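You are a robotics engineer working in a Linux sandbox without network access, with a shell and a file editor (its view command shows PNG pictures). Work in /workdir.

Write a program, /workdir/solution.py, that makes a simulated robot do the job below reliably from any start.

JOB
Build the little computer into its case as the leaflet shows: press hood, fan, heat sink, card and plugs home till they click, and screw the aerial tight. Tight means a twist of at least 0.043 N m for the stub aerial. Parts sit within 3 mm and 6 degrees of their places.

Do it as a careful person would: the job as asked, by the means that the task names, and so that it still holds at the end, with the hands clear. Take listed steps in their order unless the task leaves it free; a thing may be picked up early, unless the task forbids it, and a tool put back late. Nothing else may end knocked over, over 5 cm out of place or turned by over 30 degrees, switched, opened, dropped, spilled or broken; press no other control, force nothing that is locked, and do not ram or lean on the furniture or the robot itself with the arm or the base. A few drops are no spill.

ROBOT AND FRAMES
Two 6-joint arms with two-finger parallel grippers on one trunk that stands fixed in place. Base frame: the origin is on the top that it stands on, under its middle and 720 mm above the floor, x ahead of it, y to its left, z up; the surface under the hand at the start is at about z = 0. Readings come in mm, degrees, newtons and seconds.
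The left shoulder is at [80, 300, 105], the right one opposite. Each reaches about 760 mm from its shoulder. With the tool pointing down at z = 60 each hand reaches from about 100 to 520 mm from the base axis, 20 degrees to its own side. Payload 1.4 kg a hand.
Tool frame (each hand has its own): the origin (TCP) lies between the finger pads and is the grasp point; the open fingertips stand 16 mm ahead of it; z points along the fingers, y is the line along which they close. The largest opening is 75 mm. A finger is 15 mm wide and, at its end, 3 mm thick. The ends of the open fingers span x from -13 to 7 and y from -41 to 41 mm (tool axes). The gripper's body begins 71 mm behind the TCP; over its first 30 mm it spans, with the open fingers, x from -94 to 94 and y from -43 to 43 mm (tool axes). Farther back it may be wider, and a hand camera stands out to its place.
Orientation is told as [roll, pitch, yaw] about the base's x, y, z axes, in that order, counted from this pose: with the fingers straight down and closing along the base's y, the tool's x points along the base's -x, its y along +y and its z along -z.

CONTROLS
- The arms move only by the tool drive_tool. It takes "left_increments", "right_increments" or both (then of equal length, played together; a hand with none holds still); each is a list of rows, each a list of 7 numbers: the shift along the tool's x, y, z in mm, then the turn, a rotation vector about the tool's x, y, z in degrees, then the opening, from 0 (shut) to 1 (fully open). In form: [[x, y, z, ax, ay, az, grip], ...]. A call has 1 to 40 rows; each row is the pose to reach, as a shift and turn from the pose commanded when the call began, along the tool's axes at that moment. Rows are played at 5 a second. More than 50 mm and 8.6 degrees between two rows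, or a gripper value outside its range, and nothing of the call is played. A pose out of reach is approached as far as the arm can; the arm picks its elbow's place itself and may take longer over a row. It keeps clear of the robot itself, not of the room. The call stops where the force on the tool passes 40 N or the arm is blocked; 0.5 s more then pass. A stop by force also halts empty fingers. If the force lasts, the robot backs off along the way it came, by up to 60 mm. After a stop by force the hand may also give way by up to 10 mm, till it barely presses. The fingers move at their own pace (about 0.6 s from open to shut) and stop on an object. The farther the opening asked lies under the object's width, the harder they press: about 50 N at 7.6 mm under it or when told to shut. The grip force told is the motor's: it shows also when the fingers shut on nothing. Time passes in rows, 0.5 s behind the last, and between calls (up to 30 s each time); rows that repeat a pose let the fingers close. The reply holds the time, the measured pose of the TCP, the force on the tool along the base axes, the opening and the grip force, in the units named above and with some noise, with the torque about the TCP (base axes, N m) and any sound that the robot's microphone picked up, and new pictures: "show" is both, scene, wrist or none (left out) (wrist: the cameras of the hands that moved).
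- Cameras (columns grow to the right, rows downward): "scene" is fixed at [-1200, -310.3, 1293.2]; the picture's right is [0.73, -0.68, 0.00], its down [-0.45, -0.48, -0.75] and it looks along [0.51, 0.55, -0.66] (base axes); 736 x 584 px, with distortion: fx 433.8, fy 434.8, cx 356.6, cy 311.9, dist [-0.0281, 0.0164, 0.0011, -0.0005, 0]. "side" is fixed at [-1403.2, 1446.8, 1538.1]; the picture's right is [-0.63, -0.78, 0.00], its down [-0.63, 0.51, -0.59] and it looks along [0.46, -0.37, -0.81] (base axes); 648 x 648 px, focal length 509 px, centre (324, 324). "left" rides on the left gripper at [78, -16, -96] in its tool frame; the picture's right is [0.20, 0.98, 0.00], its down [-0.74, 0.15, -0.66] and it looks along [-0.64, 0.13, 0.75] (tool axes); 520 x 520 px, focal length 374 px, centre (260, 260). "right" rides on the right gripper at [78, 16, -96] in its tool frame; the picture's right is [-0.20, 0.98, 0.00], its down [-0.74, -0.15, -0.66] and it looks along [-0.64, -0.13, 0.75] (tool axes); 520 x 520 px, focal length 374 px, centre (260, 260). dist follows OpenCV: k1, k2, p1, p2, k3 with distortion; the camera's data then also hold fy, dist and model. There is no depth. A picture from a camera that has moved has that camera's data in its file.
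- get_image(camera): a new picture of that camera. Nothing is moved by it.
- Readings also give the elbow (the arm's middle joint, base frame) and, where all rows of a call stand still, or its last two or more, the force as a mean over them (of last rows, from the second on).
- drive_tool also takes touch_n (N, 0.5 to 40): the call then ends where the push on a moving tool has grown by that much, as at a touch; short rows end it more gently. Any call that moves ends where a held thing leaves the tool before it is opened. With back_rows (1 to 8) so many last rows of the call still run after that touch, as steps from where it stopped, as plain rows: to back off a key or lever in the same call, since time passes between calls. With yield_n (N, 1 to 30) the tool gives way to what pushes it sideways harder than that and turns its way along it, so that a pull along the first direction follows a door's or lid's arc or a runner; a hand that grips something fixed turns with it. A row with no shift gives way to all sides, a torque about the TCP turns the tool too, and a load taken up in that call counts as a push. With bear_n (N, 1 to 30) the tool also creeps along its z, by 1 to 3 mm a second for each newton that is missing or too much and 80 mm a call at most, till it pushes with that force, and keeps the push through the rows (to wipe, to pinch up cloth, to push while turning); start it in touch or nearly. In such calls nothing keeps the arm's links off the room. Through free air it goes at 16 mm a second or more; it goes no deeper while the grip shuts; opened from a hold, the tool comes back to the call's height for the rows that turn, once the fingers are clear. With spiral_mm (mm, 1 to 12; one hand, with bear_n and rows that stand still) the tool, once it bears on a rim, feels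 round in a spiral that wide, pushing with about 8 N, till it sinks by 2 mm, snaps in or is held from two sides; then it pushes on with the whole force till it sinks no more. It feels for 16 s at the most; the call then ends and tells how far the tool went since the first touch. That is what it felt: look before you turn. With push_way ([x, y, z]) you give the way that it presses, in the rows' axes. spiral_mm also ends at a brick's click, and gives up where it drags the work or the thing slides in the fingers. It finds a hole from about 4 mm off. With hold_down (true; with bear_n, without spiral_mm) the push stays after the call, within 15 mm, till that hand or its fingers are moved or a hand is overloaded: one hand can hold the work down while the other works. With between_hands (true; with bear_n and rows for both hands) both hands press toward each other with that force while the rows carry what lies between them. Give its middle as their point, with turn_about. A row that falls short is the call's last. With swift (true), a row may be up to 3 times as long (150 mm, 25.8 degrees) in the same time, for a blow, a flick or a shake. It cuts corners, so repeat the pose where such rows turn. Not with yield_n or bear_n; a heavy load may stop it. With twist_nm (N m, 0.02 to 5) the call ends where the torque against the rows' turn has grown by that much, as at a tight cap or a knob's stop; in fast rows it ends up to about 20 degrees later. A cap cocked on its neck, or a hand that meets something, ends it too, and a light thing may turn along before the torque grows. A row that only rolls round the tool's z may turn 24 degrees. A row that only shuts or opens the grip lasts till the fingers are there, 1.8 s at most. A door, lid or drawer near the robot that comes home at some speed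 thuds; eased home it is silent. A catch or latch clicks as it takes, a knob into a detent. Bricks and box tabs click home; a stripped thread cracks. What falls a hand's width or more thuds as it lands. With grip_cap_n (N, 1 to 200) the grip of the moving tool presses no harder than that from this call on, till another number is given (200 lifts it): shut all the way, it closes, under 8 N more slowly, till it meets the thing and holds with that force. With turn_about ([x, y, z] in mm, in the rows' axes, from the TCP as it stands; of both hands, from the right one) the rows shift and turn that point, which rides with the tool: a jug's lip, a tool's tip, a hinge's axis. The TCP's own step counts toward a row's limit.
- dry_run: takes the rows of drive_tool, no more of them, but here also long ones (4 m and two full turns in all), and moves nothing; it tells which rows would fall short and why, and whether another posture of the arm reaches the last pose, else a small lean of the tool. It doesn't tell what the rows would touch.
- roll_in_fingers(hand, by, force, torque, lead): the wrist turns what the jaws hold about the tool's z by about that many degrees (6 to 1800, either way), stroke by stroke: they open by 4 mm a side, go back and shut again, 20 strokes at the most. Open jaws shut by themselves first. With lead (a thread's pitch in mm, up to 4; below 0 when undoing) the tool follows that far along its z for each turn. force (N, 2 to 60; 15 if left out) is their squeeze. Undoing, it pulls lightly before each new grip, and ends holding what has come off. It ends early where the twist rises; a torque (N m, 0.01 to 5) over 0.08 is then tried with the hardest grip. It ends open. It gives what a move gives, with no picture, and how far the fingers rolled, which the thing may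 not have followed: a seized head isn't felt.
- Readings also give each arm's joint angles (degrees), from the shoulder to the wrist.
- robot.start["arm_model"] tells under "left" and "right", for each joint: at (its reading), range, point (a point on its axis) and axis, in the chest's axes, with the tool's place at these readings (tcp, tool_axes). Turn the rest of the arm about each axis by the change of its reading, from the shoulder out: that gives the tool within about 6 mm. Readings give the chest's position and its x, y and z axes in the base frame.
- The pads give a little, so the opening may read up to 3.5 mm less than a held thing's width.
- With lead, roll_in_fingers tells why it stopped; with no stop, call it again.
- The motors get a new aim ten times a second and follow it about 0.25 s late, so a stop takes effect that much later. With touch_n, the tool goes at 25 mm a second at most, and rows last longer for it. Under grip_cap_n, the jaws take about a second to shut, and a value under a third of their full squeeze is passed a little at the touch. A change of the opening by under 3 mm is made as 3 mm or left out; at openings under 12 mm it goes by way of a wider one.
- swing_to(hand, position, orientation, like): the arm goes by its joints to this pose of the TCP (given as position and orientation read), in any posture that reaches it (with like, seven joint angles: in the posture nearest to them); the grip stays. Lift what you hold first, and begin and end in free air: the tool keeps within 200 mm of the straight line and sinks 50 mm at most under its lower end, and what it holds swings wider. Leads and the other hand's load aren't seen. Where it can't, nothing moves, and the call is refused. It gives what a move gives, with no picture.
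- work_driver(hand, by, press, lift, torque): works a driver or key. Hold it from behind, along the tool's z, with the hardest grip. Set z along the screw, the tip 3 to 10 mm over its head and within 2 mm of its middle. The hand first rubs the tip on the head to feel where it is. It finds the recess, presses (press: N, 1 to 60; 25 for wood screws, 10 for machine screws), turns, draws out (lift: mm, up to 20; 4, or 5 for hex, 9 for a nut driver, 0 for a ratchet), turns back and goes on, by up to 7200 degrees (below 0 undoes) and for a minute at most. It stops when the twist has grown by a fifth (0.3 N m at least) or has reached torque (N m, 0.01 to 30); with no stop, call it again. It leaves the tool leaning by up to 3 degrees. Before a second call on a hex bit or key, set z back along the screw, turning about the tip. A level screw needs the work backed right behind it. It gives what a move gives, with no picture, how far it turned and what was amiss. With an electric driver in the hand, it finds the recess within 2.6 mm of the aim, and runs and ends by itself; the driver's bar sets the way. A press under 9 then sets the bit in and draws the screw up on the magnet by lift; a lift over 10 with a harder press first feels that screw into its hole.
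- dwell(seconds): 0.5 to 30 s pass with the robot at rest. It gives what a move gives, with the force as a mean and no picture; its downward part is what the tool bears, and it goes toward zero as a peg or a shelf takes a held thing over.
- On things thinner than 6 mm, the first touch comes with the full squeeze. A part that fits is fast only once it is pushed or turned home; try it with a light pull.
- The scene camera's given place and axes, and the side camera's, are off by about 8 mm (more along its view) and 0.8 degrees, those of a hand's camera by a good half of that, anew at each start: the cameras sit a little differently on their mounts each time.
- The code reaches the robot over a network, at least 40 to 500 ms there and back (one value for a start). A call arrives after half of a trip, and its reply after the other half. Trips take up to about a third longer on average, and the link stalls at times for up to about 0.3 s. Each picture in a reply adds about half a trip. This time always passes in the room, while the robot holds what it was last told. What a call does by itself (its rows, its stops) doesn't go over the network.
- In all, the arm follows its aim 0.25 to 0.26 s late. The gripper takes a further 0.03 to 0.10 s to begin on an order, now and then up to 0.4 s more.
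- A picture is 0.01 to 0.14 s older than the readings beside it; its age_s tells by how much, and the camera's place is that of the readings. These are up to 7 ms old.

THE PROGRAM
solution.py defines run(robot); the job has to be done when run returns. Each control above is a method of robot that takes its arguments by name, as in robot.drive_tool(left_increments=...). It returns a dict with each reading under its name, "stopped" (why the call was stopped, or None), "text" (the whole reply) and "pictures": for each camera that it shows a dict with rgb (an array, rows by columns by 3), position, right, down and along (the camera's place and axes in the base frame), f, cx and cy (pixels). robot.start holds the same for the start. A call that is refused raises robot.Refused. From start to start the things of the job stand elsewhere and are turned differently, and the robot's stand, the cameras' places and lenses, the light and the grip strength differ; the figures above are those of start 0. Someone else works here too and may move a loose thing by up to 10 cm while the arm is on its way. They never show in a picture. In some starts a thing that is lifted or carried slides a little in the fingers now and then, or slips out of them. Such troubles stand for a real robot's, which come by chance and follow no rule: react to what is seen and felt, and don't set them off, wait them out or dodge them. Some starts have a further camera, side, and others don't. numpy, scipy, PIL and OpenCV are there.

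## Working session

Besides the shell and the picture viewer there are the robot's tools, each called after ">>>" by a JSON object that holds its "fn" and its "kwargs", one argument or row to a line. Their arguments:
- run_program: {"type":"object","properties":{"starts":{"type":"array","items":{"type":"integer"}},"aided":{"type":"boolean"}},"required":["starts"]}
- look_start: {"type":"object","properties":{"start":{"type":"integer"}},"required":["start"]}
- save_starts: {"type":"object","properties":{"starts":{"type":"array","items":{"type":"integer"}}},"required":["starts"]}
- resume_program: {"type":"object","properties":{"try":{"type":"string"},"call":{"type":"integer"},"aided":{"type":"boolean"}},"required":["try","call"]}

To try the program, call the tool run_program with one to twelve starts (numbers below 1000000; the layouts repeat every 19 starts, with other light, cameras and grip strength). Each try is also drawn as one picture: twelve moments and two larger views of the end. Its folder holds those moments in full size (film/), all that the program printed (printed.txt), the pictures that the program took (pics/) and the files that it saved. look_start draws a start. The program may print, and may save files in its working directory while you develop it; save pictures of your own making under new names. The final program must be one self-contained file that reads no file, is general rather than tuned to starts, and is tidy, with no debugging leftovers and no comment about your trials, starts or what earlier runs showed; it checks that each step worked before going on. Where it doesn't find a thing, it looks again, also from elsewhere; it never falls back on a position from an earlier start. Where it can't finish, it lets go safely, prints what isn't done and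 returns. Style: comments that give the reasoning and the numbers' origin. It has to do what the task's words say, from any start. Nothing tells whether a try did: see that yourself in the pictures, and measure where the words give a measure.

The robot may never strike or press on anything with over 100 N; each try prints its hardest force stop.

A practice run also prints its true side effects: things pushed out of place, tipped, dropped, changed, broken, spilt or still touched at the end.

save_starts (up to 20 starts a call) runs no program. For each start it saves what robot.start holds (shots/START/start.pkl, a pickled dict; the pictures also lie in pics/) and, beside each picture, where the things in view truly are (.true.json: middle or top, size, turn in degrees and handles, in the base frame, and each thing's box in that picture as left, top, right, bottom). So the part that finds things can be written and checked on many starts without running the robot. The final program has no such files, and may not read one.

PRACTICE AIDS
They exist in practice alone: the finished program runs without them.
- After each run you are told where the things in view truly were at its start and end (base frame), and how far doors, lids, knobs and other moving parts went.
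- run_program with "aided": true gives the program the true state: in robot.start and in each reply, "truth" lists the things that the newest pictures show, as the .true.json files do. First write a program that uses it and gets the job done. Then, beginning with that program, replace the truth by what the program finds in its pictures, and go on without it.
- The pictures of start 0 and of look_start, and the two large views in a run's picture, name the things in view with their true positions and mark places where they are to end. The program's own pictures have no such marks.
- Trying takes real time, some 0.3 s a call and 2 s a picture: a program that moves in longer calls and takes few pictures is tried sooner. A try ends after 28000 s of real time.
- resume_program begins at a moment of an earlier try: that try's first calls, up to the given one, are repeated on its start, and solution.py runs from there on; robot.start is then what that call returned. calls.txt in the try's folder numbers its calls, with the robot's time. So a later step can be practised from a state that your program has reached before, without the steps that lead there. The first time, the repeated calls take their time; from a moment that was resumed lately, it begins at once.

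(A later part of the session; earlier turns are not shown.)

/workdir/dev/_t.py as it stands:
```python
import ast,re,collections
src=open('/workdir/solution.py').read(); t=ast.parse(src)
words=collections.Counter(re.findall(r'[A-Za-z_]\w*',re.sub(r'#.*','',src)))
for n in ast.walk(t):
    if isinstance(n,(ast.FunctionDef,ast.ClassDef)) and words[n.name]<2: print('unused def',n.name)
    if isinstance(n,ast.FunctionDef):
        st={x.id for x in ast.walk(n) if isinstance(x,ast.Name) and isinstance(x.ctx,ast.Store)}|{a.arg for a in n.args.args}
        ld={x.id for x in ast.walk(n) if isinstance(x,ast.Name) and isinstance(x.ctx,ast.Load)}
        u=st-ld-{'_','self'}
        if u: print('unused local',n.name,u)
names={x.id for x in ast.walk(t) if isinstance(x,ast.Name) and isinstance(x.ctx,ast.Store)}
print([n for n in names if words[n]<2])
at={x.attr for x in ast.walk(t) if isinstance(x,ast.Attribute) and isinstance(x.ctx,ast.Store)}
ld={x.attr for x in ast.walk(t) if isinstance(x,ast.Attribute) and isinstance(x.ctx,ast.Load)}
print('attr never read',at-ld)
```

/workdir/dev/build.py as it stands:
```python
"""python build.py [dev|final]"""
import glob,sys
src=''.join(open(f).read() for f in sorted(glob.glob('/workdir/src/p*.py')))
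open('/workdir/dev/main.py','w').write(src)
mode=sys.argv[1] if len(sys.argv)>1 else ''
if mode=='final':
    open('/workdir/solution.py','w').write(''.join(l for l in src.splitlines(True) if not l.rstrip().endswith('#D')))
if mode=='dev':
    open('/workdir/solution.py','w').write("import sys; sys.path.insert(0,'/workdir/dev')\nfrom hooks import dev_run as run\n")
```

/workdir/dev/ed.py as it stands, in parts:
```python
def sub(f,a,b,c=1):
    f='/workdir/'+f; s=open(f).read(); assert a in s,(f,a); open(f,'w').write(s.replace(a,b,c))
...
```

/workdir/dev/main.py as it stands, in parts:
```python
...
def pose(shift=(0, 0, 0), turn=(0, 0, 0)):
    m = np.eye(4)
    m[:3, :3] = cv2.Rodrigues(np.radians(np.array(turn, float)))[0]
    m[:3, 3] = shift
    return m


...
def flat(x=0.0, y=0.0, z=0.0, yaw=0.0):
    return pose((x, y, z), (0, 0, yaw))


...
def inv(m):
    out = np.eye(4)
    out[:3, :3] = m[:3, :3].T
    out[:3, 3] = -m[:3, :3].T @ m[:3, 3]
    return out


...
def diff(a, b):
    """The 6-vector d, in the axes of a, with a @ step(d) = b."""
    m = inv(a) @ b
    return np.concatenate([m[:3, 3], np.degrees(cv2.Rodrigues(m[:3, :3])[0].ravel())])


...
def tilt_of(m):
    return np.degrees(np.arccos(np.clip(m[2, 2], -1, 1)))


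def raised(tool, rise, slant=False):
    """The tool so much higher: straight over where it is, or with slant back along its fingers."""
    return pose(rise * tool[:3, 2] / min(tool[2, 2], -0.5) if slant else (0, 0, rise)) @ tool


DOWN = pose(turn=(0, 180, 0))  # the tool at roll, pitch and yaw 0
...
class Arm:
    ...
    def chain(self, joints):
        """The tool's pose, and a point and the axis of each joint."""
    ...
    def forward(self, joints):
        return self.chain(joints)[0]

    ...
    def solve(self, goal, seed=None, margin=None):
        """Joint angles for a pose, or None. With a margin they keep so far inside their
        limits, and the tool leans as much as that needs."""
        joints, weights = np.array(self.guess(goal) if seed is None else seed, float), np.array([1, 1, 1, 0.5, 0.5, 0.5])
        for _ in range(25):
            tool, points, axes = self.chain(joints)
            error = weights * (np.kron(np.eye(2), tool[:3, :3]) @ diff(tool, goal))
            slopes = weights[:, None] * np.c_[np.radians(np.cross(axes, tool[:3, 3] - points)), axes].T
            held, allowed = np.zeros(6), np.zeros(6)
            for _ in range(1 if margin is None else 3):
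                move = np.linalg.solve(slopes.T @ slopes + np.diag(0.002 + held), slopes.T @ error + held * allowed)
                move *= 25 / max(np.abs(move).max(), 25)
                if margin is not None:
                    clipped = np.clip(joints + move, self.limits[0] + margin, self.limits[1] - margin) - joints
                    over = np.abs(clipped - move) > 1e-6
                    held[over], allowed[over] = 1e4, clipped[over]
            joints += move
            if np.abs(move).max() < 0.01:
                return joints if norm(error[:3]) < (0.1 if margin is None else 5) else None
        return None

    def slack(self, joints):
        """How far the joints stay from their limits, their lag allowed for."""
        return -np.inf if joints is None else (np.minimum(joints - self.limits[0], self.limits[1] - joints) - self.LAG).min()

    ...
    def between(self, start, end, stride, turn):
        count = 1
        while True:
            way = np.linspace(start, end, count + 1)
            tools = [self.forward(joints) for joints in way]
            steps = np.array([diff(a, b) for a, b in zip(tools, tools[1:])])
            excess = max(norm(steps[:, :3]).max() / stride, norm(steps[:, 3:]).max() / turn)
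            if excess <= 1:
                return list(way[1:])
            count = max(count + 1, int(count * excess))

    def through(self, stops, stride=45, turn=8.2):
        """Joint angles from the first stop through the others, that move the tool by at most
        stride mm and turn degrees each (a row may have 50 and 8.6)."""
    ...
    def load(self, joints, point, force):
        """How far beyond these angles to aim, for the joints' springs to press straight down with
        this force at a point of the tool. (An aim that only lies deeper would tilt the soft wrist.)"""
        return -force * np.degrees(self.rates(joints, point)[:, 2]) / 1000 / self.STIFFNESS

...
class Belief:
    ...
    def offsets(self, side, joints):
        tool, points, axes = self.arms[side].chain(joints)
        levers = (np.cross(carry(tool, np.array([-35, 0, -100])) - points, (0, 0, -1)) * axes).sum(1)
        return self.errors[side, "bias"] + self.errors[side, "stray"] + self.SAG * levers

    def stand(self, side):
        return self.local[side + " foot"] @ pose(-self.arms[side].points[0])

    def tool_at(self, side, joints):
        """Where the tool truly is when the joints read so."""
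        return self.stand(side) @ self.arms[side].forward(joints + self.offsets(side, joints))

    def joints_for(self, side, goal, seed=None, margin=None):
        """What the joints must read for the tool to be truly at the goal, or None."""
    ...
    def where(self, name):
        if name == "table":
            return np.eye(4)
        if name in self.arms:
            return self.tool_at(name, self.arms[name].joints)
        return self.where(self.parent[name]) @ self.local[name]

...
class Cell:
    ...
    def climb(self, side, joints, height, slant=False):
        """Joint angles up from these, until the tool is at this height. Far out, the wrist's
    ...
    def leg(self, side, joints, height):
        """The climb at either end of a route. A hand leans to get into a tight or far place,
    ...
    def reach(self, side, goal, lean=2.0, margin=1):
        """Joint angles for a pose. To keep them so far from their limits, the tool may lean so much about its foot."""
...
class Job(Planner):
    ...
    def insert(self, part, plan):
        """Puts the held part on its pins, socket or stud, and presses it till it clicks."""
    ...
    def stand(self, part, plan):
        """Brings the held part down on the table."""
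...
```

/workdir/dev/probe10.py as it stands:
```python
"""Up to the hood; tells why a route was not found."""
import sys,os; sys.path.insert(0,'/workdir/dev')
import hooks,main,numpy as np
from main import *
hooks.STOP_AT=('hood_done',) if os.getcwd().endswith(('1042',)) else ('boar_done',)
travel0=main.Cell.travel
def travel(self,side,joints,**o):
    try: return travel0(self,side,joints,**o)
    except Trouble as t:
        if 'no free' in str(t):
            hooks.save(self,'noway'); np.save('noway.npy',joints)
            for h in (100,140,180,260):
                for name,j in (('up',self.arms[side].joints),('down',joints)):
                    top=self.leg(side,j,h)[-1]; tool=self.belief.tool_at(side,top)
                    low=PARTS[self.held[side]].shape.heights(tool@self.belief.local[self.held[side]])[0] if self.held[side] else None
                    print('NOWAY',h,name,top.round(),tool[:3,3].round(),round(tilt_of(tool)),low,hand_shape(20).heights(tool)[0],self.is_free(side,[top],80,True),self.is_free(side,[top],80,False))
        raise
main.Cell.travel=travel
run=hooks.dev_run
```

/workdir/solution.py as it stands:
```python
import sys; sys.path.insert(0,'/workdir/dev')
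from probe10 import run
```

>>> {"fn": "run_program", "kwargs": {
  "starts": [1048,1029,1042],
  "aided": true
}}

```text
start 1048: the program ran to its end; ended at 169 s after 158 calls; force stops 0; side effects: none; picture: runs/050_start1048/film.png
truly, at the start (base frame, mm): case base middle [328.0, -59.0, 12.0], turned 72.0 degrees; computer board middle [212.0, 98.0, 9.0], turned 114.0 degrees; heat sink middle [133.0, -240.0, 9.0], turned 24.0 degrees; servo card middle [255.0, -199.0, 13.0], turned -174.0 degrees; case hood middle [377.0, 143.0, 22.0], turned -61.0 degrees; cooling fan middle [182.0, -151.0, 8.0], turned -61.0 degrees; stub aerial middle [321.0, -328.0, 58.0], turned -86.0 degrees; trackball receiver middle [281.0, -329.0, 37.0], turned -86.0 degrees; wrist rest middle [307.0, 330.0, 12.0], turned 0.0 degrees; plug holder middle [299.0, -300.0, 11.0], turned -86.0 degrees; key cap middle [347.0, 420.0, 8.0], turned -90.0 degrees; trackball ball middle [331.0, -426.0, 25.0], turned 39.0 degrees; small dish middle [331.0, -426.0, 11.0], turned -63.0 degrees; leaflet middle [552.0, -179.0, 118.0], turned -87.0 degrees; small dish middle [232.0, 245.0, 11.0], turned -90.0 degrees; resin ball middle [427.0, 485.0, 33.0], turned -90.0 degrees
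truly, at the end (base frame, mm): case base middle [328.0, -59.0, 12.0], turned 72.0 degrees; computer board middle [328.0, -60.0, 25.0], turned 72.0 degrees; heat sink middle [133.0, -240.0, 9.0], turned 24.0 degrees; servo card middle [255.0, -199.0, 13.0], turned -174.0 degrees; case hood middle [377.0, 143.0, 22.0], turned -61.0 degrees; cooling fan middle [182.0, -151.0, 8.0], turned -61.0 degrees; stub aerial middle [321.0, -328.0, 58.0], turned -86.0 degrees; trackball receiver middle [281.0, -329.0, 37.0], turned -86.0 degrees; memory stick middle [277.0, -273.0, 41.0], turned -86.0 degrees; wrist rest middle [307.0, 330.0, 12.0], turned 0.0 degrees; key switch middle [287.0, 435.0, 11.0], turned -90.0 degrees; switch board middle [222.0, 445.0, 7.0], turned -90.0 degrees; small dish middle [232.0, 245.0, 11.0], turned -90.0 degrees; key cap middle [347.0, 420.0, 8.0], turned -90.0 degrees; key cap middle [347.0, 485.0, 8.0], turned -90.0 degrees; leaflet middle [552.0, -179.0, 118.0], turned -87.0 degrees
plans r0.0 r-0.9T r-0.9 | retry | wide | Trouble with the board: no free way for the right arm. Giving up: stopped for development

start 1029: the program ran to its end; ended at 197 s after 173 calls; force stops 0; side effects: none; picture: runs/050_start1029/film.png
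truly, at the start (base frame, mm): case base middle [328.0, -59.0, 12.0], turned 72.0 degrees; computer board middle [212.0, 98.0, 9.0], turned 114.0 degrees; heat sink middle [133.0, -240.0, 9.0], turned 24.0 degrees; servo card middle [255.0, -199.0, 13.0], turned -174.0 degrees; case hood middle [377.0, 143.0, 22.0], turned -61.0 degrees; cooling fan middle [182.0, -151.0, 8.0], turned -61.0 degrees; stub aerial middle [321.0, -328.0, 58.0], turned -86.0 degrees; trackball receiver middle [281.0, -329.0, 37.0], turned -86.0 degrees; memory stick middle [277.0, -273.0, 41.0], turned -86.0 degrees; wrist rest middle [307.0, 330.0, 12.0], turned 0.0 degrees; plug holder middle [299.0, -300.0, 11.0], turned -86.0 degrees; key cap middle [347.0, 420.0, 8.0], turned -90.0 degrees; trackball ball middle [331.0, -426.0, 25.0], turned 39.0 degrees; small dish middle [331.0, -426.0, 11.0], turned -63.0 degrees; leaflet middle [552.0, -179.0, 118.0], turned -87.0 degrees; small dish middle [232.0, 245.0, 11.0], turned -90.0 degrees
truly, at the end (base frame, mm): case base middle [328.0, -59.0, 12.0], turned 72.0 degrees; computer board middle [327.0, -60.0, 25.0], turned 72.0 degrees; heat sink middle [133.0, -240.0, 9.0], turned 24.0 degrees; servo card middle [255.0, -199.0, 13.0], turned -174.0 degrees; case hood middle [377.0, 143.0, 22.0], turned -61.0 degrees; cooling fan middle [182.0, -151.0, 8.0], turned -61.0 degrees; stub aerial middle [321.0, -328.0, 58.0], turned -86.0 degrees; trackball receiver middle [281.0, -329.0, 37.0], turned -86.0 degrees; memory stick middle [277.0, -273.0, 41.0], turned -86.0 degrees; wrist rest middle [307.0, 330.0, 12.0], turned 0.0 degrees; key switch middle [287.0, 435.0, 11.0], turned -90.0 degrees; switch board middle [222.0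, 445.0, 7.0], turned -90.0 degrees; small dish middle [232.0, 245.0, 11.0], turned -90.0 degrees; key cap middle [347.0, 420.0, 8.0], turned -90.0 degrees; key switch middle [287.0, 490.0, 11.0], turned -90.0 degrees; key cap middle [347.0, 485.0, 8.0], turned -90.0 degrees
plans r0.0 r-4.0 | retry | wide boar | Trouble with the board: the board is not where it was. Giving up: stopped for development

start 1042: the program ran to its end; ended at 298 s after 293 calls; force stops 0; side effects: none; picture: runs/050_start1042/film.png
truly, at the start (base frame, mm): case base middle [309.0, 2.0, 12.0], turned -72.0 degrees; computer board middle [190.0, 149.0, 9.0], turned 154.0 degrees; heat sink middle [429.0, 179.0, 9.0], turned -139.0 degrees; servo card middle [304.0, -116.0, 13.0], turned 37.0 degrees; case hood middle [396.0, 311.0, 22.0], turned -173.0 degrees; cooling fan middle [388.0, -255.0, 8.0], turned 163.0 degrees; stub aerial middle [267.0, -200.0, 58.0], turned -90.0 degrees; trackball receiver middle [227.0, -197.0, 37.0], turned -90.0 degrees; memory stick middle [227.0, -141.0, 41.0], turned -90.0 degrees; wrist rest middle [307.0, 430.0, 12.0], turned 0.0 degrees; small dish middle [232.0, 345.0, 11.0], turned -90.0 degrees; plug holder middle [247.0, -170.0, 11.0], turned -90.0 degrees; trackball ball middle [177.0, -280.0, 25.0], turned 9.0 degrees; small dish middle [177.0, -280.0, 11.0], turned -93.0 degrees; key cap middle [347.0, 520.0, 8.0], turned -90.0 degrees; leaflet middle [575.0, -88.0, 118.0], turned -86.0 degrees
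truly, at the end (base frame, mm): case base middle [310.0, 2.0, 12.0], turned -72.0 degrees; computer board middle [310.0, 3.0, 25.0], turned -72.0 degrees; heat sink middle [296.0, 17.0, 27.0], turned 108.0 degrees; servo card middle [323.0, 22.0, 30.0], turned 108.0 degrees; case hood middle [310.0, 2.0, 32.0], turned -72.0 degrees; cooling fan middle [388.0, -255.0, 8.0], turned 163.0 degrees; stub aerial middle [266.0, -200.0, 58.0], turned -90.0 degrees; trackball receiver middle [226.0, -198.0, 37.0], turned -90.0 degrees; memory stick middle [227.0, -142.0, 41.0], turned -90.0 degrees; small dish middle [232.0, 345.0, 11.0], turned -90.0 degrees; wrist rest middle [307.0, 430.0, 12.0], turned 0.0 degrees; plug holder middle [246.0, -170.0, 11.0], turned -90.0 degrees; switch board middle [222.0, 545.0, 7.0], turned -90.0 degrees; leaflet middle [575.0, -88.0, 118.0], turned -86.0 degrees; key cap middle [347.0, 585.0, 8.0], turned -90.0 degrees; resin ball middle [427.0, 585.0, 33.0], turned -90.0 degrees
plans r0.0 l-5.7 r-4.0 l-1.7T r-2.0 | retry boar | wide | Giving up: stopped for development
```

```bash
cd /workdir; grep -a 'NOWAY\|PLAN\|lifted\|Trouble' runs/050_start1048/verbose.txt | cut -c1-220; ls runs/050_start1048
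```

```text
PLAN board right 25.7 0 base 0.0
  lifted 24.4 [ 0.42 -1.15 -3.54 -0.38 -0.35  0.75] [-0.14 -0.06  0.12 -0.18 -0.07 -0.04]
NOWAY 100 up [ 73.  46.  46.  83.  88. -41.] [215. 118. 100.] 175 66.25778788501367 82.6010067690904 False False
NOWAY 100 down [ 44.  35.  64.  81.  87. -27.] [344. -46. 100.] 179 73.44439034116546 83.79949505786225 False False
NOWAY 140 up [ 73.  46.  46.  83.  87. -41.] [215. 117.  95.] 175 62.59153717504425 78.21099958670223 False False
NOWAY 140 down [ 44.  30.  62.  83.  87. -27.] [343. -46. 140.] 176 107.14764738550974 123.00057614745837 True True
NOWAY 180 up [ 73.  46.  46.  83.  87. -41.] [215. 117.  94.] 176 61.31554053476995 76.74412718079168 False False
NOWAY 180 down [ 44.  25.  61.  83.  88. -27.] [343. -47. 179.] 169 138.5644770291473 161.45473751665517 True True
NOWAY 260 up [ 73.  46.  46.  83.  87. -41.] [215. 117.  97.] 175 64.18722245944322 80.04575567583171 False False
NOWAY 260 down [ 45.  18.  54.  83.  88. -27.] [345. -45. 258.] 155 202.16199952397284 238.94296419254377 True True
Trouble with the board: no free way for the right arm.
PLAN board right 25.7 1 table -0.9
PLAN board right 16 0 base -0.9
  lifted 15.1 [ 0.37 -1.83 -0.81 -0.45  0.12 -0.49] [-0.02 -0.54  0.58 -0.17 -0.01 -0.12]
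calls.txt
film
film.png
log.pkl
noway.npy
ov
pics
printed.txt
solution.py
state_049_surveyed.pkl
state_079_boar_picked.pkl
state_079_noway.pkl
state_142_boar_picked.pkl
state_158_boar_done.pkl
verbose.txt
```

```bash
cd /workdir/dev; cat > _t2.py <<'EOF'
import sys,pickle; sys.path.insert(0,'/workdir/dev')
from main import *
job=Job.__new__(Job); job.__dict__.update(pickle.load(open('/workdir/runs/050_start1048/state_079_noway.pkl','rb')))
arm=job.arms['right']; b=job.belief; np.set_printoptions(precision=2,suppress=True)
print(arm.joints,arm.limits)
j=arm.joints; tool=b.tool_at('right',j); print(tool[:3,3])
for up in range(20,200,20):
    goal=raised(tool,up); g=inv(b.stand('right'))@goal
    free=arm.solve(g,j); k=b.joints_for('right',goal,j,margin=4)
    print(up,free,k, None if k is None else diff(goal,b.tool_at('right',k)))
    if k is None:
        near=j if free is None else free
        goal2=g@inv(arm.forward(near+b.offsets('right',near)))@arm.forward(near)
        joints=j.copy(); weights=np.array([1,1,1,.5,.5,.5]); margin=4; self=arm
        for _ in range(8):
            t, points, axes = self.chain(joints)
            error = weights * (np.kron(np.eye(2), t[:3, :3]) @ diff(t, goal2))
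            slopes = weights[:, None] * np.c_[np.radians(np.cross(axes, t[:3, 3] - points)), axes].T
            held, allowed = np.zeros(6), np.zeros(6)
            for _ in range(3):
                move = np.linalg.solve(slopes.T @ slopes + np.diag(0.002 + held), slopes.T @ error + held * allowed)
                move *= 25 / max(np.abs(move).max(), 25)
                clipped = np.clip(joints + move, self.limits[0] + margin, self.limits[1] - margin) - joints
                over = np.abs(clipped - move) > 1e-6
                held[over], allowed[over] = 1e4, clipped[over]
            joints += move; print('    ',joints,error)
        break
    j=k
EOF
python _t2.py
```

```text
[ 73.14  52.15  45.78  81.88  87.18 -41.29] [[-148.   -55.    22.   -88.     2.  -118. ]
 [ 173.   118.   158.    86.5  178.   118. ]]
[214.85 117.97  50.87]
20 [ 73.01  54.05  38.96  87.78  88.88 -40.29] [ 73.12  49.54  45.74  82.5   87.29 -41.34] [ 0.47  0.2   0.1   1.38 -1.46 -0.06]
40 [ 72.96  57.36  27.98  95.45  88.88 -40.33] [ 73.13  46.64  46.18  82.5   87.43 -41.4 ] [ 0.75  0.43  0.29  3.05 -3.21 -0.17]
60 None [ 73.16  44.13  45.93  82.5   87.59 -41.47] [-0.08 -0.1   0.53  4.93 -5.19 -0.32]
80 None None None
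     [ 73.06  47.66  38.03  82.51  92.22 -16.47] [ 0.53  0.42 20.21 -3.36  1.24 -0.09]
     [69.99 52.3  26.01 82.52 88.14 -3.51] [ -1.58 -14.79  13.04  -5.01   2.74  12.66]
     [ 71.27  52.32  26.01  82.52  85.29 -28.51] [-15.21 -42.85  -2.56  -8.78   0.03  20.31]
     [73.08 52.38 26.01 82.52 96.31 -3.51] [-15.97 -48.33  -3.03  -9.15   0.83   7.08]
     [ 70.44  52.17  26.01  82.52  82.53 -28.51] [-12.42 -43.91  -3.2   -8.86   3.9   19.49]
     [73.05 52.2  26.01 82.52 96.11 -3.51] [-15.17 -48.54  -4.2   -9.5   -0.43   7.24]
     [ 70.44  52.13  26.01  82.52  82.52 -28.51] [-12.08 -43.94  -4.56  -8.94   3.8   19.49]
     [73.06 52.19 26.01 82.52 96.11 -3.51] [-15.09 -48.55  -4.51  -9.52  -0.43   7.24]
```

```bash
cd /workdir/dev; cp main.py /tmp/main_old.py; cat > _e.py <<'EOF'
from ed import *
sub('src/p3_arm.py','''            for _ in range(1 if margin is None else 3):
                move = np.linalg.solve(slopes.T @ slopes + np.diag(0.002 + held), slopes.T @ error + held * allowed)
                move *= 25 / max(np.abs(move).max(), 25)
                if margin is not None:
                    clipped = np.clip(joints + move, self.limits[0] + margin, self.limits[1] - margin) - joints
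                    over = np.abs(clipped - move) > 1e-6
                    held[over], allowed[over] = 1e4, clipped[over]
''','''            while True:
                move = np.linalg.solve(slopes.T @ slopes + np.diag(0.002 + held), slopes.T @ error + held * allowed)
                move *= 25 / max(np.abs(move).max(), 25)
                clipped = move if margin is None else np.clip(move, self.limits[0] + margin - joints, self.limits[1] - margin - joints)
                over = (clipped != move) & (held == 0)
                if not over.any():
                    break
                # Only the joint that meets its limit first is held: the others may then not get to theirs.
                first = np.where(over, clipped * move / (move ** 2 + 1e-9), np.inf).argmin()
                held[first], allowed[first] = 1e4, clipped[first]
''')
EOF
python _e.py && python build.py && cat > _t2.py <<'EOF'
import sys,pickle,time; sys.path.insert(0,'/workdir/dev'); sys.path.insert(0,'/tmp')
from main import *
import main_old
job=Job.__new__(Job); job.__dict__.update(pickle.load(open('/workdir/runs/050_start1048/state_079_noway.pkl','rb')))
arm=job.arms['right']; b=job.belief; np.set_printoptions(precision=2,suppress=True)
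for h in (100,140,180,260):
    top=job.leg('right',arm.joints,h)[-1]; t=b.tool_at('right',top); print(h,top,t[:3,3],tilt_of(t))
new=Arm.solve; old=main_old.Arm.solve; rng=np.random.default_rng(0); res=[]
for i in range(1500):
    r,a=rng.uniform(120,520),rng.uniform(-80,110)
    goal=flat(60+r*np.cos(np.radians(a)),-300+r*np.sin(np.radians(a)),rng.uniform(15,70),rng.uniform(0,360))@DOWN@pose(turn=(0,rng.choice([0,0,10,-10,20,-20,35,-35]),0))
    j=b.joints_for('right',goal)
    if arm.slack(j)<=0: continue
    row=[]
    for f in (old,new):
        Arm.solve=f; way=job.climb('right',j,180,slant=bool(i%2)); row+=[b.tool_at('right',way[-1])[2,3],way[-1],np.abs(np.diff(way,axis=0)).max() if len(way)>1 else 0]
        try: k=job.reach('right',raised(goal,25),25,5)
        except Trouble: k=None
        row.append(k)
    Arm.solve=new; res.append(row)
print(len(res),'short old',sum(r[0]<170 for r in res),'new',sum(r[4]<170 for r in res),'worse',sum(r[4]<r[0]-5 for r in res))
print('differ',sum(np.abs(r[1]-r[5]).max()>0.3 for r in res if r[0]>170 and r[4]>170),'largest step old/new',max(r[2] for r in res),max(r[6] for r in res))
print('reach none old/new',sum(r[3] is None for r in res),sum(r[7] is None for r in res),'differ',sum(np.abs(r[3]-r[7]).max()>0.3 for r in res if r[3] is not None and r[7] is not None))
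for r in res:
    if r[4]<170 or r[6]>15: print(r[0].round(),r[1],r[4].round(),r[5],round(r[6]))
EOF
python _t2.py | head -50
```

```text
100 [ 73.15  45.55  45.97  82.5   87.5  -41.44] [214.87 118.    99.61] 174.7301847221508
140 [ 73.19  40.56  45.43  82.5   87.83 -41.59] [214.99 118.25 139.12] 169.27667759644527
180 [ 73.25  36.31  43.75  82.5   88.21 -41.81] [215.14 118.57 178.54] 163.4211313998085
260 [ 73.44  30.34  36.94  82.5   89.11 -42.64] [215.56 119.42 257.11] 150.76401008794227
849 short old 131 new 76 worse 6
differ 16 largest step old/new 19.726013287806666 16.433322452718656
reach none old/new 5 1 differ 1
132.0 [ 73.42 -42.25 129.24  82.5   99.32  92.36] 132.0 [ 73.42 -42.25 129.24  82.5   99.32  92.36] 6
156.0 [ 57.97 -36.7  122.32  82.5   81.81 -81.97] 156.0 [ 57.97 -36.7  122.32  82.5   81.81 -81.97] 7
155.0 [ 49.7  -51.   126.55  82.5   78.53 -55.25] 155.0 [ 49.7  -51.   126.55  82.5   78.53 -55.25] 16
113.0 [  1.22 -28.55 134.93  82.5   70.14  61.26] 113.0 [  1.22 -28.55 134.93  82.5   70.14  61.26] 7
157.0 [ 19.17 -30.67 119.34  82.5   86.9   26.61] 157.0 [ 19.17 -30.67 119.34  82.5   86.9   26.61] 7
134.0 [  1.61 -20.87 120.88  82.5   83.67  11.11] 134.0 [  1.61 -20.87 120.88  82.5   83.67  11.11] 10
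153.0 [-56.25 -10.36 108.22  82.5   94.13  -7.3 ] 153.0 [-56.25 -10.36 108.22  82.5   94.13  -7.3 ] 10
157.0 [ 77.75 -28.83 122.96  82.5  105.67 -57.38] 157.0 [ 77.75 -28.83 122.96  82.5  105.67 -57.38] 7
155.0 [-31.45 -29.53 119.5   82.5   90.43 -37.4 ] 155.0 [-31.45 -29.53 119.5   82.5   90.43 -37.4 ] 6
132.0 [ 16.56 -28.97 126.81  82.5   78.78  52.94] 132.0 [ 16.56 -28.97 126.81  82.5   78.78  52.94] 6
157.0 [ -2.33 -38.12 124.62  82.5   91.31 -98.79] 157.0 [ -2.33 -38.12 124.62  82.5   91.31 -98.79] 5
136.0 [ 86.44 -35.27 126.49  82.5   85.64  69.83] 136.0 [ 86.44 -35.27 126.49  82.5   85.64  69.83] 6
154.0 [ 35.27 -32.9  122.68  82.5   78.92  46.61] 154.0 [ 35.27 -32.9  122.68  82.5   78.92  46.61] 9
155.0 [-129.45  -36.13  127.16   82.5    69.65   73.74] 155.0 [-129.45  -36.13  127.16   82.5    69.65   73.74] 8
176.0 [ -9.29 -40.63 121.73  82.5  111.35 114.  ] 130.0 [-18.59 -31.2  126.15  82.5  113.51 104.86] 9
155.0 [-75.13 -23.05 115.31  82.5   88.84   0.98] 155.0 [-75.13 -23.05 115.31  82.5   88.84   0.98] 9
128.0 [ 24.59 -21.01 129.63  82.5   63.48  38.99] 128.0 [ 24.59 -21.01 129.63  82.5   63.48  38.99] 14
133.0 [ 63.59 -23.92 126.77  82.5   67.76  31.91] 133.0 [ 63.59 -23.92 126.77  82.5   67.76  31.91] 13
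158.0 [  5.48 -40.96 122.65  82.5   89.31   5.89] 158.0 [  5.48 -40.96 122.65  82.5   89.31   5.89] 6
156.0 [  1.83 -34.01 122.01  82.5   90.94 -61.22] 156.0 [  1.83 -34.01 122.01  82.5   90.94 -61.22] 7
112.0 [ -3.15 -48.2  138.81  82.5   98.52 -99.98] 112.0 [ -3.15 -48.2  138.81  82.5   98.52 -99.98] 6
134.0 [  2.16 -12.03 117.88  82.5  102.55 -20.95] 134.0 [  2.16 -12.03 117.88  82.5  102.55 -20.95] 10
129.0 [ -21.3   -50.64  134.12   82.5    66.04 -114.  ] 108.0 [ -13.12  -38.98  133.66   82.5    66.01 -101.08] 9
156.0 [-42.84 -36.61 123.15  82.5   86.44  67.07] 156.0 [-42.84 -36.61 123.15  82.5   86.44  67.07] 6
157.0 [  44.1   -39.92  125.56   82.5    90.61 -106.59] 157.0 [  44.1   -39.92  125.56   82.5    90.61 -106.59] 6
130.0 [ -4.77 -36.64 128.1   82.5   94.99  93.88] 130.0 [ -4.77 -36.64 128.1   82.5   94.99  93.88] 7
110.0 [-104.63  -31.61  142.17   82.5    59.58   55.01] 110.0 [-104.63  -31.61  142.17   82.5    59.58   55.01] 9
157.0 [-102.76  -48.31  131.29   82.5    72.08   99.48] 157.0 [-102.76  -48.31  131.29   82.5    72.08   99.48] 6
134.0 [ 22.66 -41.54 131.57  82.5   77.73  74.44] 134.0 [ 22.66 -41.54 131.57  82.5   77.73  74.44] 9
129.0 [  0.55 -31.88 131.6   82.5  106.26 -57.74] 129.0 [  0.55 -31.88 131.6   82.5  106.26 -57.74] 8
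130.0 [ 40.08 -39.71 130.33  82.5   85.76  97.8 ] 130.0 [ 40.08 -39.71 130.33  82.5   85.76  97.8 ] 6
156.0 [-45.31 -34.69 121.32  82.5   91.24 -38.88] 156.0 [-45.31 -34.69 121.32  82.5   91.24 -38.88] 7
113.0 [111.15 -17.25 130.53  82.5  108.85 -32.86] 113.0 [111.15 -17.25 130.53  82.5  108.85 -32.86] 14
156.0 [ 10.54 -51.   125.94  82.5   84.57 -31.42] 156.0 [ 10.54 -51.   125.94  82.5   84.57 -31.42] 13
155.0 [-42.94 -34.61 122.32  82.5  115.96  90.23] 155.0 [-42.94 -34.61 122.32  82.5  115.96  90.23] 8
154.0 [ -8.82 -37.36 123.66  82.5   86.06  56.07] 154.0 [ -8.82 -37.36 123.66  82.5   86.06  56.07] 8
112.0 [-62.28 -51.   139.14  82.5   80.61 106.77] 112.0 [-62.28 -51.   139.14  82.5   80.61 106.77] 6
130.0 [ 62.22 -39.3  129.97  82.5   85.6   97.24] 130.0 [ 62.22 -39.3  129.97  82.5   85.6   97.24] 6
129.0 [-61.55 -38.53 128.47  82.5  102.39  96.11] 129.0 [-61.55 -38.53 128.47  82.5  102.39  96.11] 7
155.0 [  0.95 -20.65 120.91  82.5   65.24  37.17] 155.0 [  0.95 -20.65 120.91  82.5   65.24  37.17] 9
153.0 [ -9.41 -12.81 110.69  82.5   95.51 -10.3 ] 153.0 [ -9.41 -12.81 110.69  82.5   95.51 -10.3 ] 10
90.0 [ 33.02 -36.65 150.98  82.5  118.92 -62.27] 90.0 [ 33.02 -36.65 150.98  82.5  118.92 -62.27] 7
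154.0 [127.39 -38.33 125.1   82.5   98.16 -62.  ] 154.0 [127.39 -38.33 125.1   82.5   98.16 -62.  ] 8Exception ignored on flushing sys.stdout:
BrokenPipeError: [Errno 32] Broken pipe
```

```bash
cd /workdir/dev; cat > _t2.py <<'EOF'
import sys,pickle,time; sys.path.insert(0,'/workdir/dev'); sys.path.insert(0,'/tmp')
from main import *
job=Job.__new__(Job); job.__dict__.update(pickle.load(open('/workdir/runs/050_start1048/state_079_noway.pkl','rb')))
arm=job.arms['right']; b=job.belief; np.set_printoptions(precision=1,suppress=True)
rng=np.random.default_rng(0); n=0; out=[]
for i in range(2000):
    r,a=rng.uniform(120,520),rng.uniform(-80,110); lean=rng.choice([0,0,10,-10,20,-20,35,-35])
    goal=flat(60+r*np.cos(np.radians(a)),-300+r*np.sin(np.radians(a)),rng.uniform(15,70),rng.uniform(0,360))@DOWN@pose(turn=(0,lean,0))
    j=b.joints_for('right',goal)
    if arm.slack(j)<=0: continue
    n+=1; z=lambda w:round(b.tool_at('right',w[-1])[2,3])
    s=job.climb('right',j,150,slant=True); v=job.climb('right',j,150); c=job.climb('right',s[-1],150)
    if z(s)<140 or z(v)<140: out.append((round(r),int(lean),z(s),z(v),z(c)))
print(n,len(out)); print(sorted(out))
EOF
python _t2.py
```

```text
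1168 53
[(120, -10, 125, 125, 149), (120, 10, 86, 106, 86), (120, 10, 101, 124, 101), (120, 20, 148, 128, 150), (121, 20, 101, 101, 101), (122, 20, 148, 127, 150), (124, 20, 148, 124, 150), (124, 20, 148, 128, 150), (124, 35, 148, 124, 150), (125, -35, 121, 150, 134), (125, 20, 148, 126, 150), (125, 20, 148, 128, 150), (126, 20, 125, 124, 148), (126, 20, 148, 127, 150), (127, 10, 128, 128, 128), (127, 35, 148, 123, 150), (128, 0, 127, 127, 127), (128, 35, 148, 124, 150), (129, 20, 148, 126, 150), (129, 35, 98, 100, 98), (130, 20, 126, 126, 149), (130, 35, 149, 125, 150), (131, 20, 148, 125, 150), (131, 35, 107, 109, 107), (132, 10, 108, 128, 108), (132, 20, 88, 128, 108), (132, 20, 148, 125, 150), (132, 35, 125, 107, 136), (133, 35, 148, 125, 150), (134, -35, 101, 125, 148), (134, 35, 148, 127, 150), (135, -20, 124, 149, 149), (136, 35, 107, 127, 126), (137, 10, 126, 127, 126), (137, 35, 148, 123, 150), (138, 10, 125, 125, 136), (139, -35, 125, 150, 150), (139, 35, 124, 124, 148), (140, -35, 125, 150, 150), (141, -35, 123, 150, 148), (141, 10, 126, 149, 149), (142, 35, 148, 125, 150), (143, 35, 125, 127, 125), (144, 20, 107, 149, 127), (148, 10, 125, 149, 149), (149, 20, 128, 149, 148), (149, 35, 148, 126, 150), (152, -35, 127, 150, 150), (154, 35, 149, 124, 150), (156, -35, 124, 149, 149), (162, 35, 128, 149, 148), (168, 35, 125, 150, 148), (170, 35, 126, 150, 148)]
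```

```bash
cd /workdir/dev; python build.py final; python _t.py; cd ..; awk 'length>150' solution.py | wc -l; diff solution.py dev/final_048.py; cp solution.py dev/final_051.py; rm -rf dev/src_051; cp -r src dev/src_051
```

```text
[]
attr never read set()
0
619c619
<             while True:
---
>             for _ in range(1 if margin is None else 3):
622,628c622,625
<                 clipped = move if margin is None else np.clip(move, self.limits[0] + margin - joints, self.limits[1] - margin - joints)
<                 over = (clipped != move) & (held == 0)
<                 if not over.any():
<                     break
<                 # Only the joint that meets its limit first is held: the others may then not get to theirs.
<                 first = np.where(over, clipped * move / (move ** 2 + 1e-9), np.inf).argmin()
<                 held[first], allowed[first] = 1e4, clipped[first]
---
>                 if margin is not None:
>                     clipped = np.clip(joints + move, self.limits[0] + margin, self.limits[1] - margin) - joints
>                     over = np.abs(clipped - move) > 1e-6
>                     held[over], allowed[over] = 1e4, clipped[over]
```

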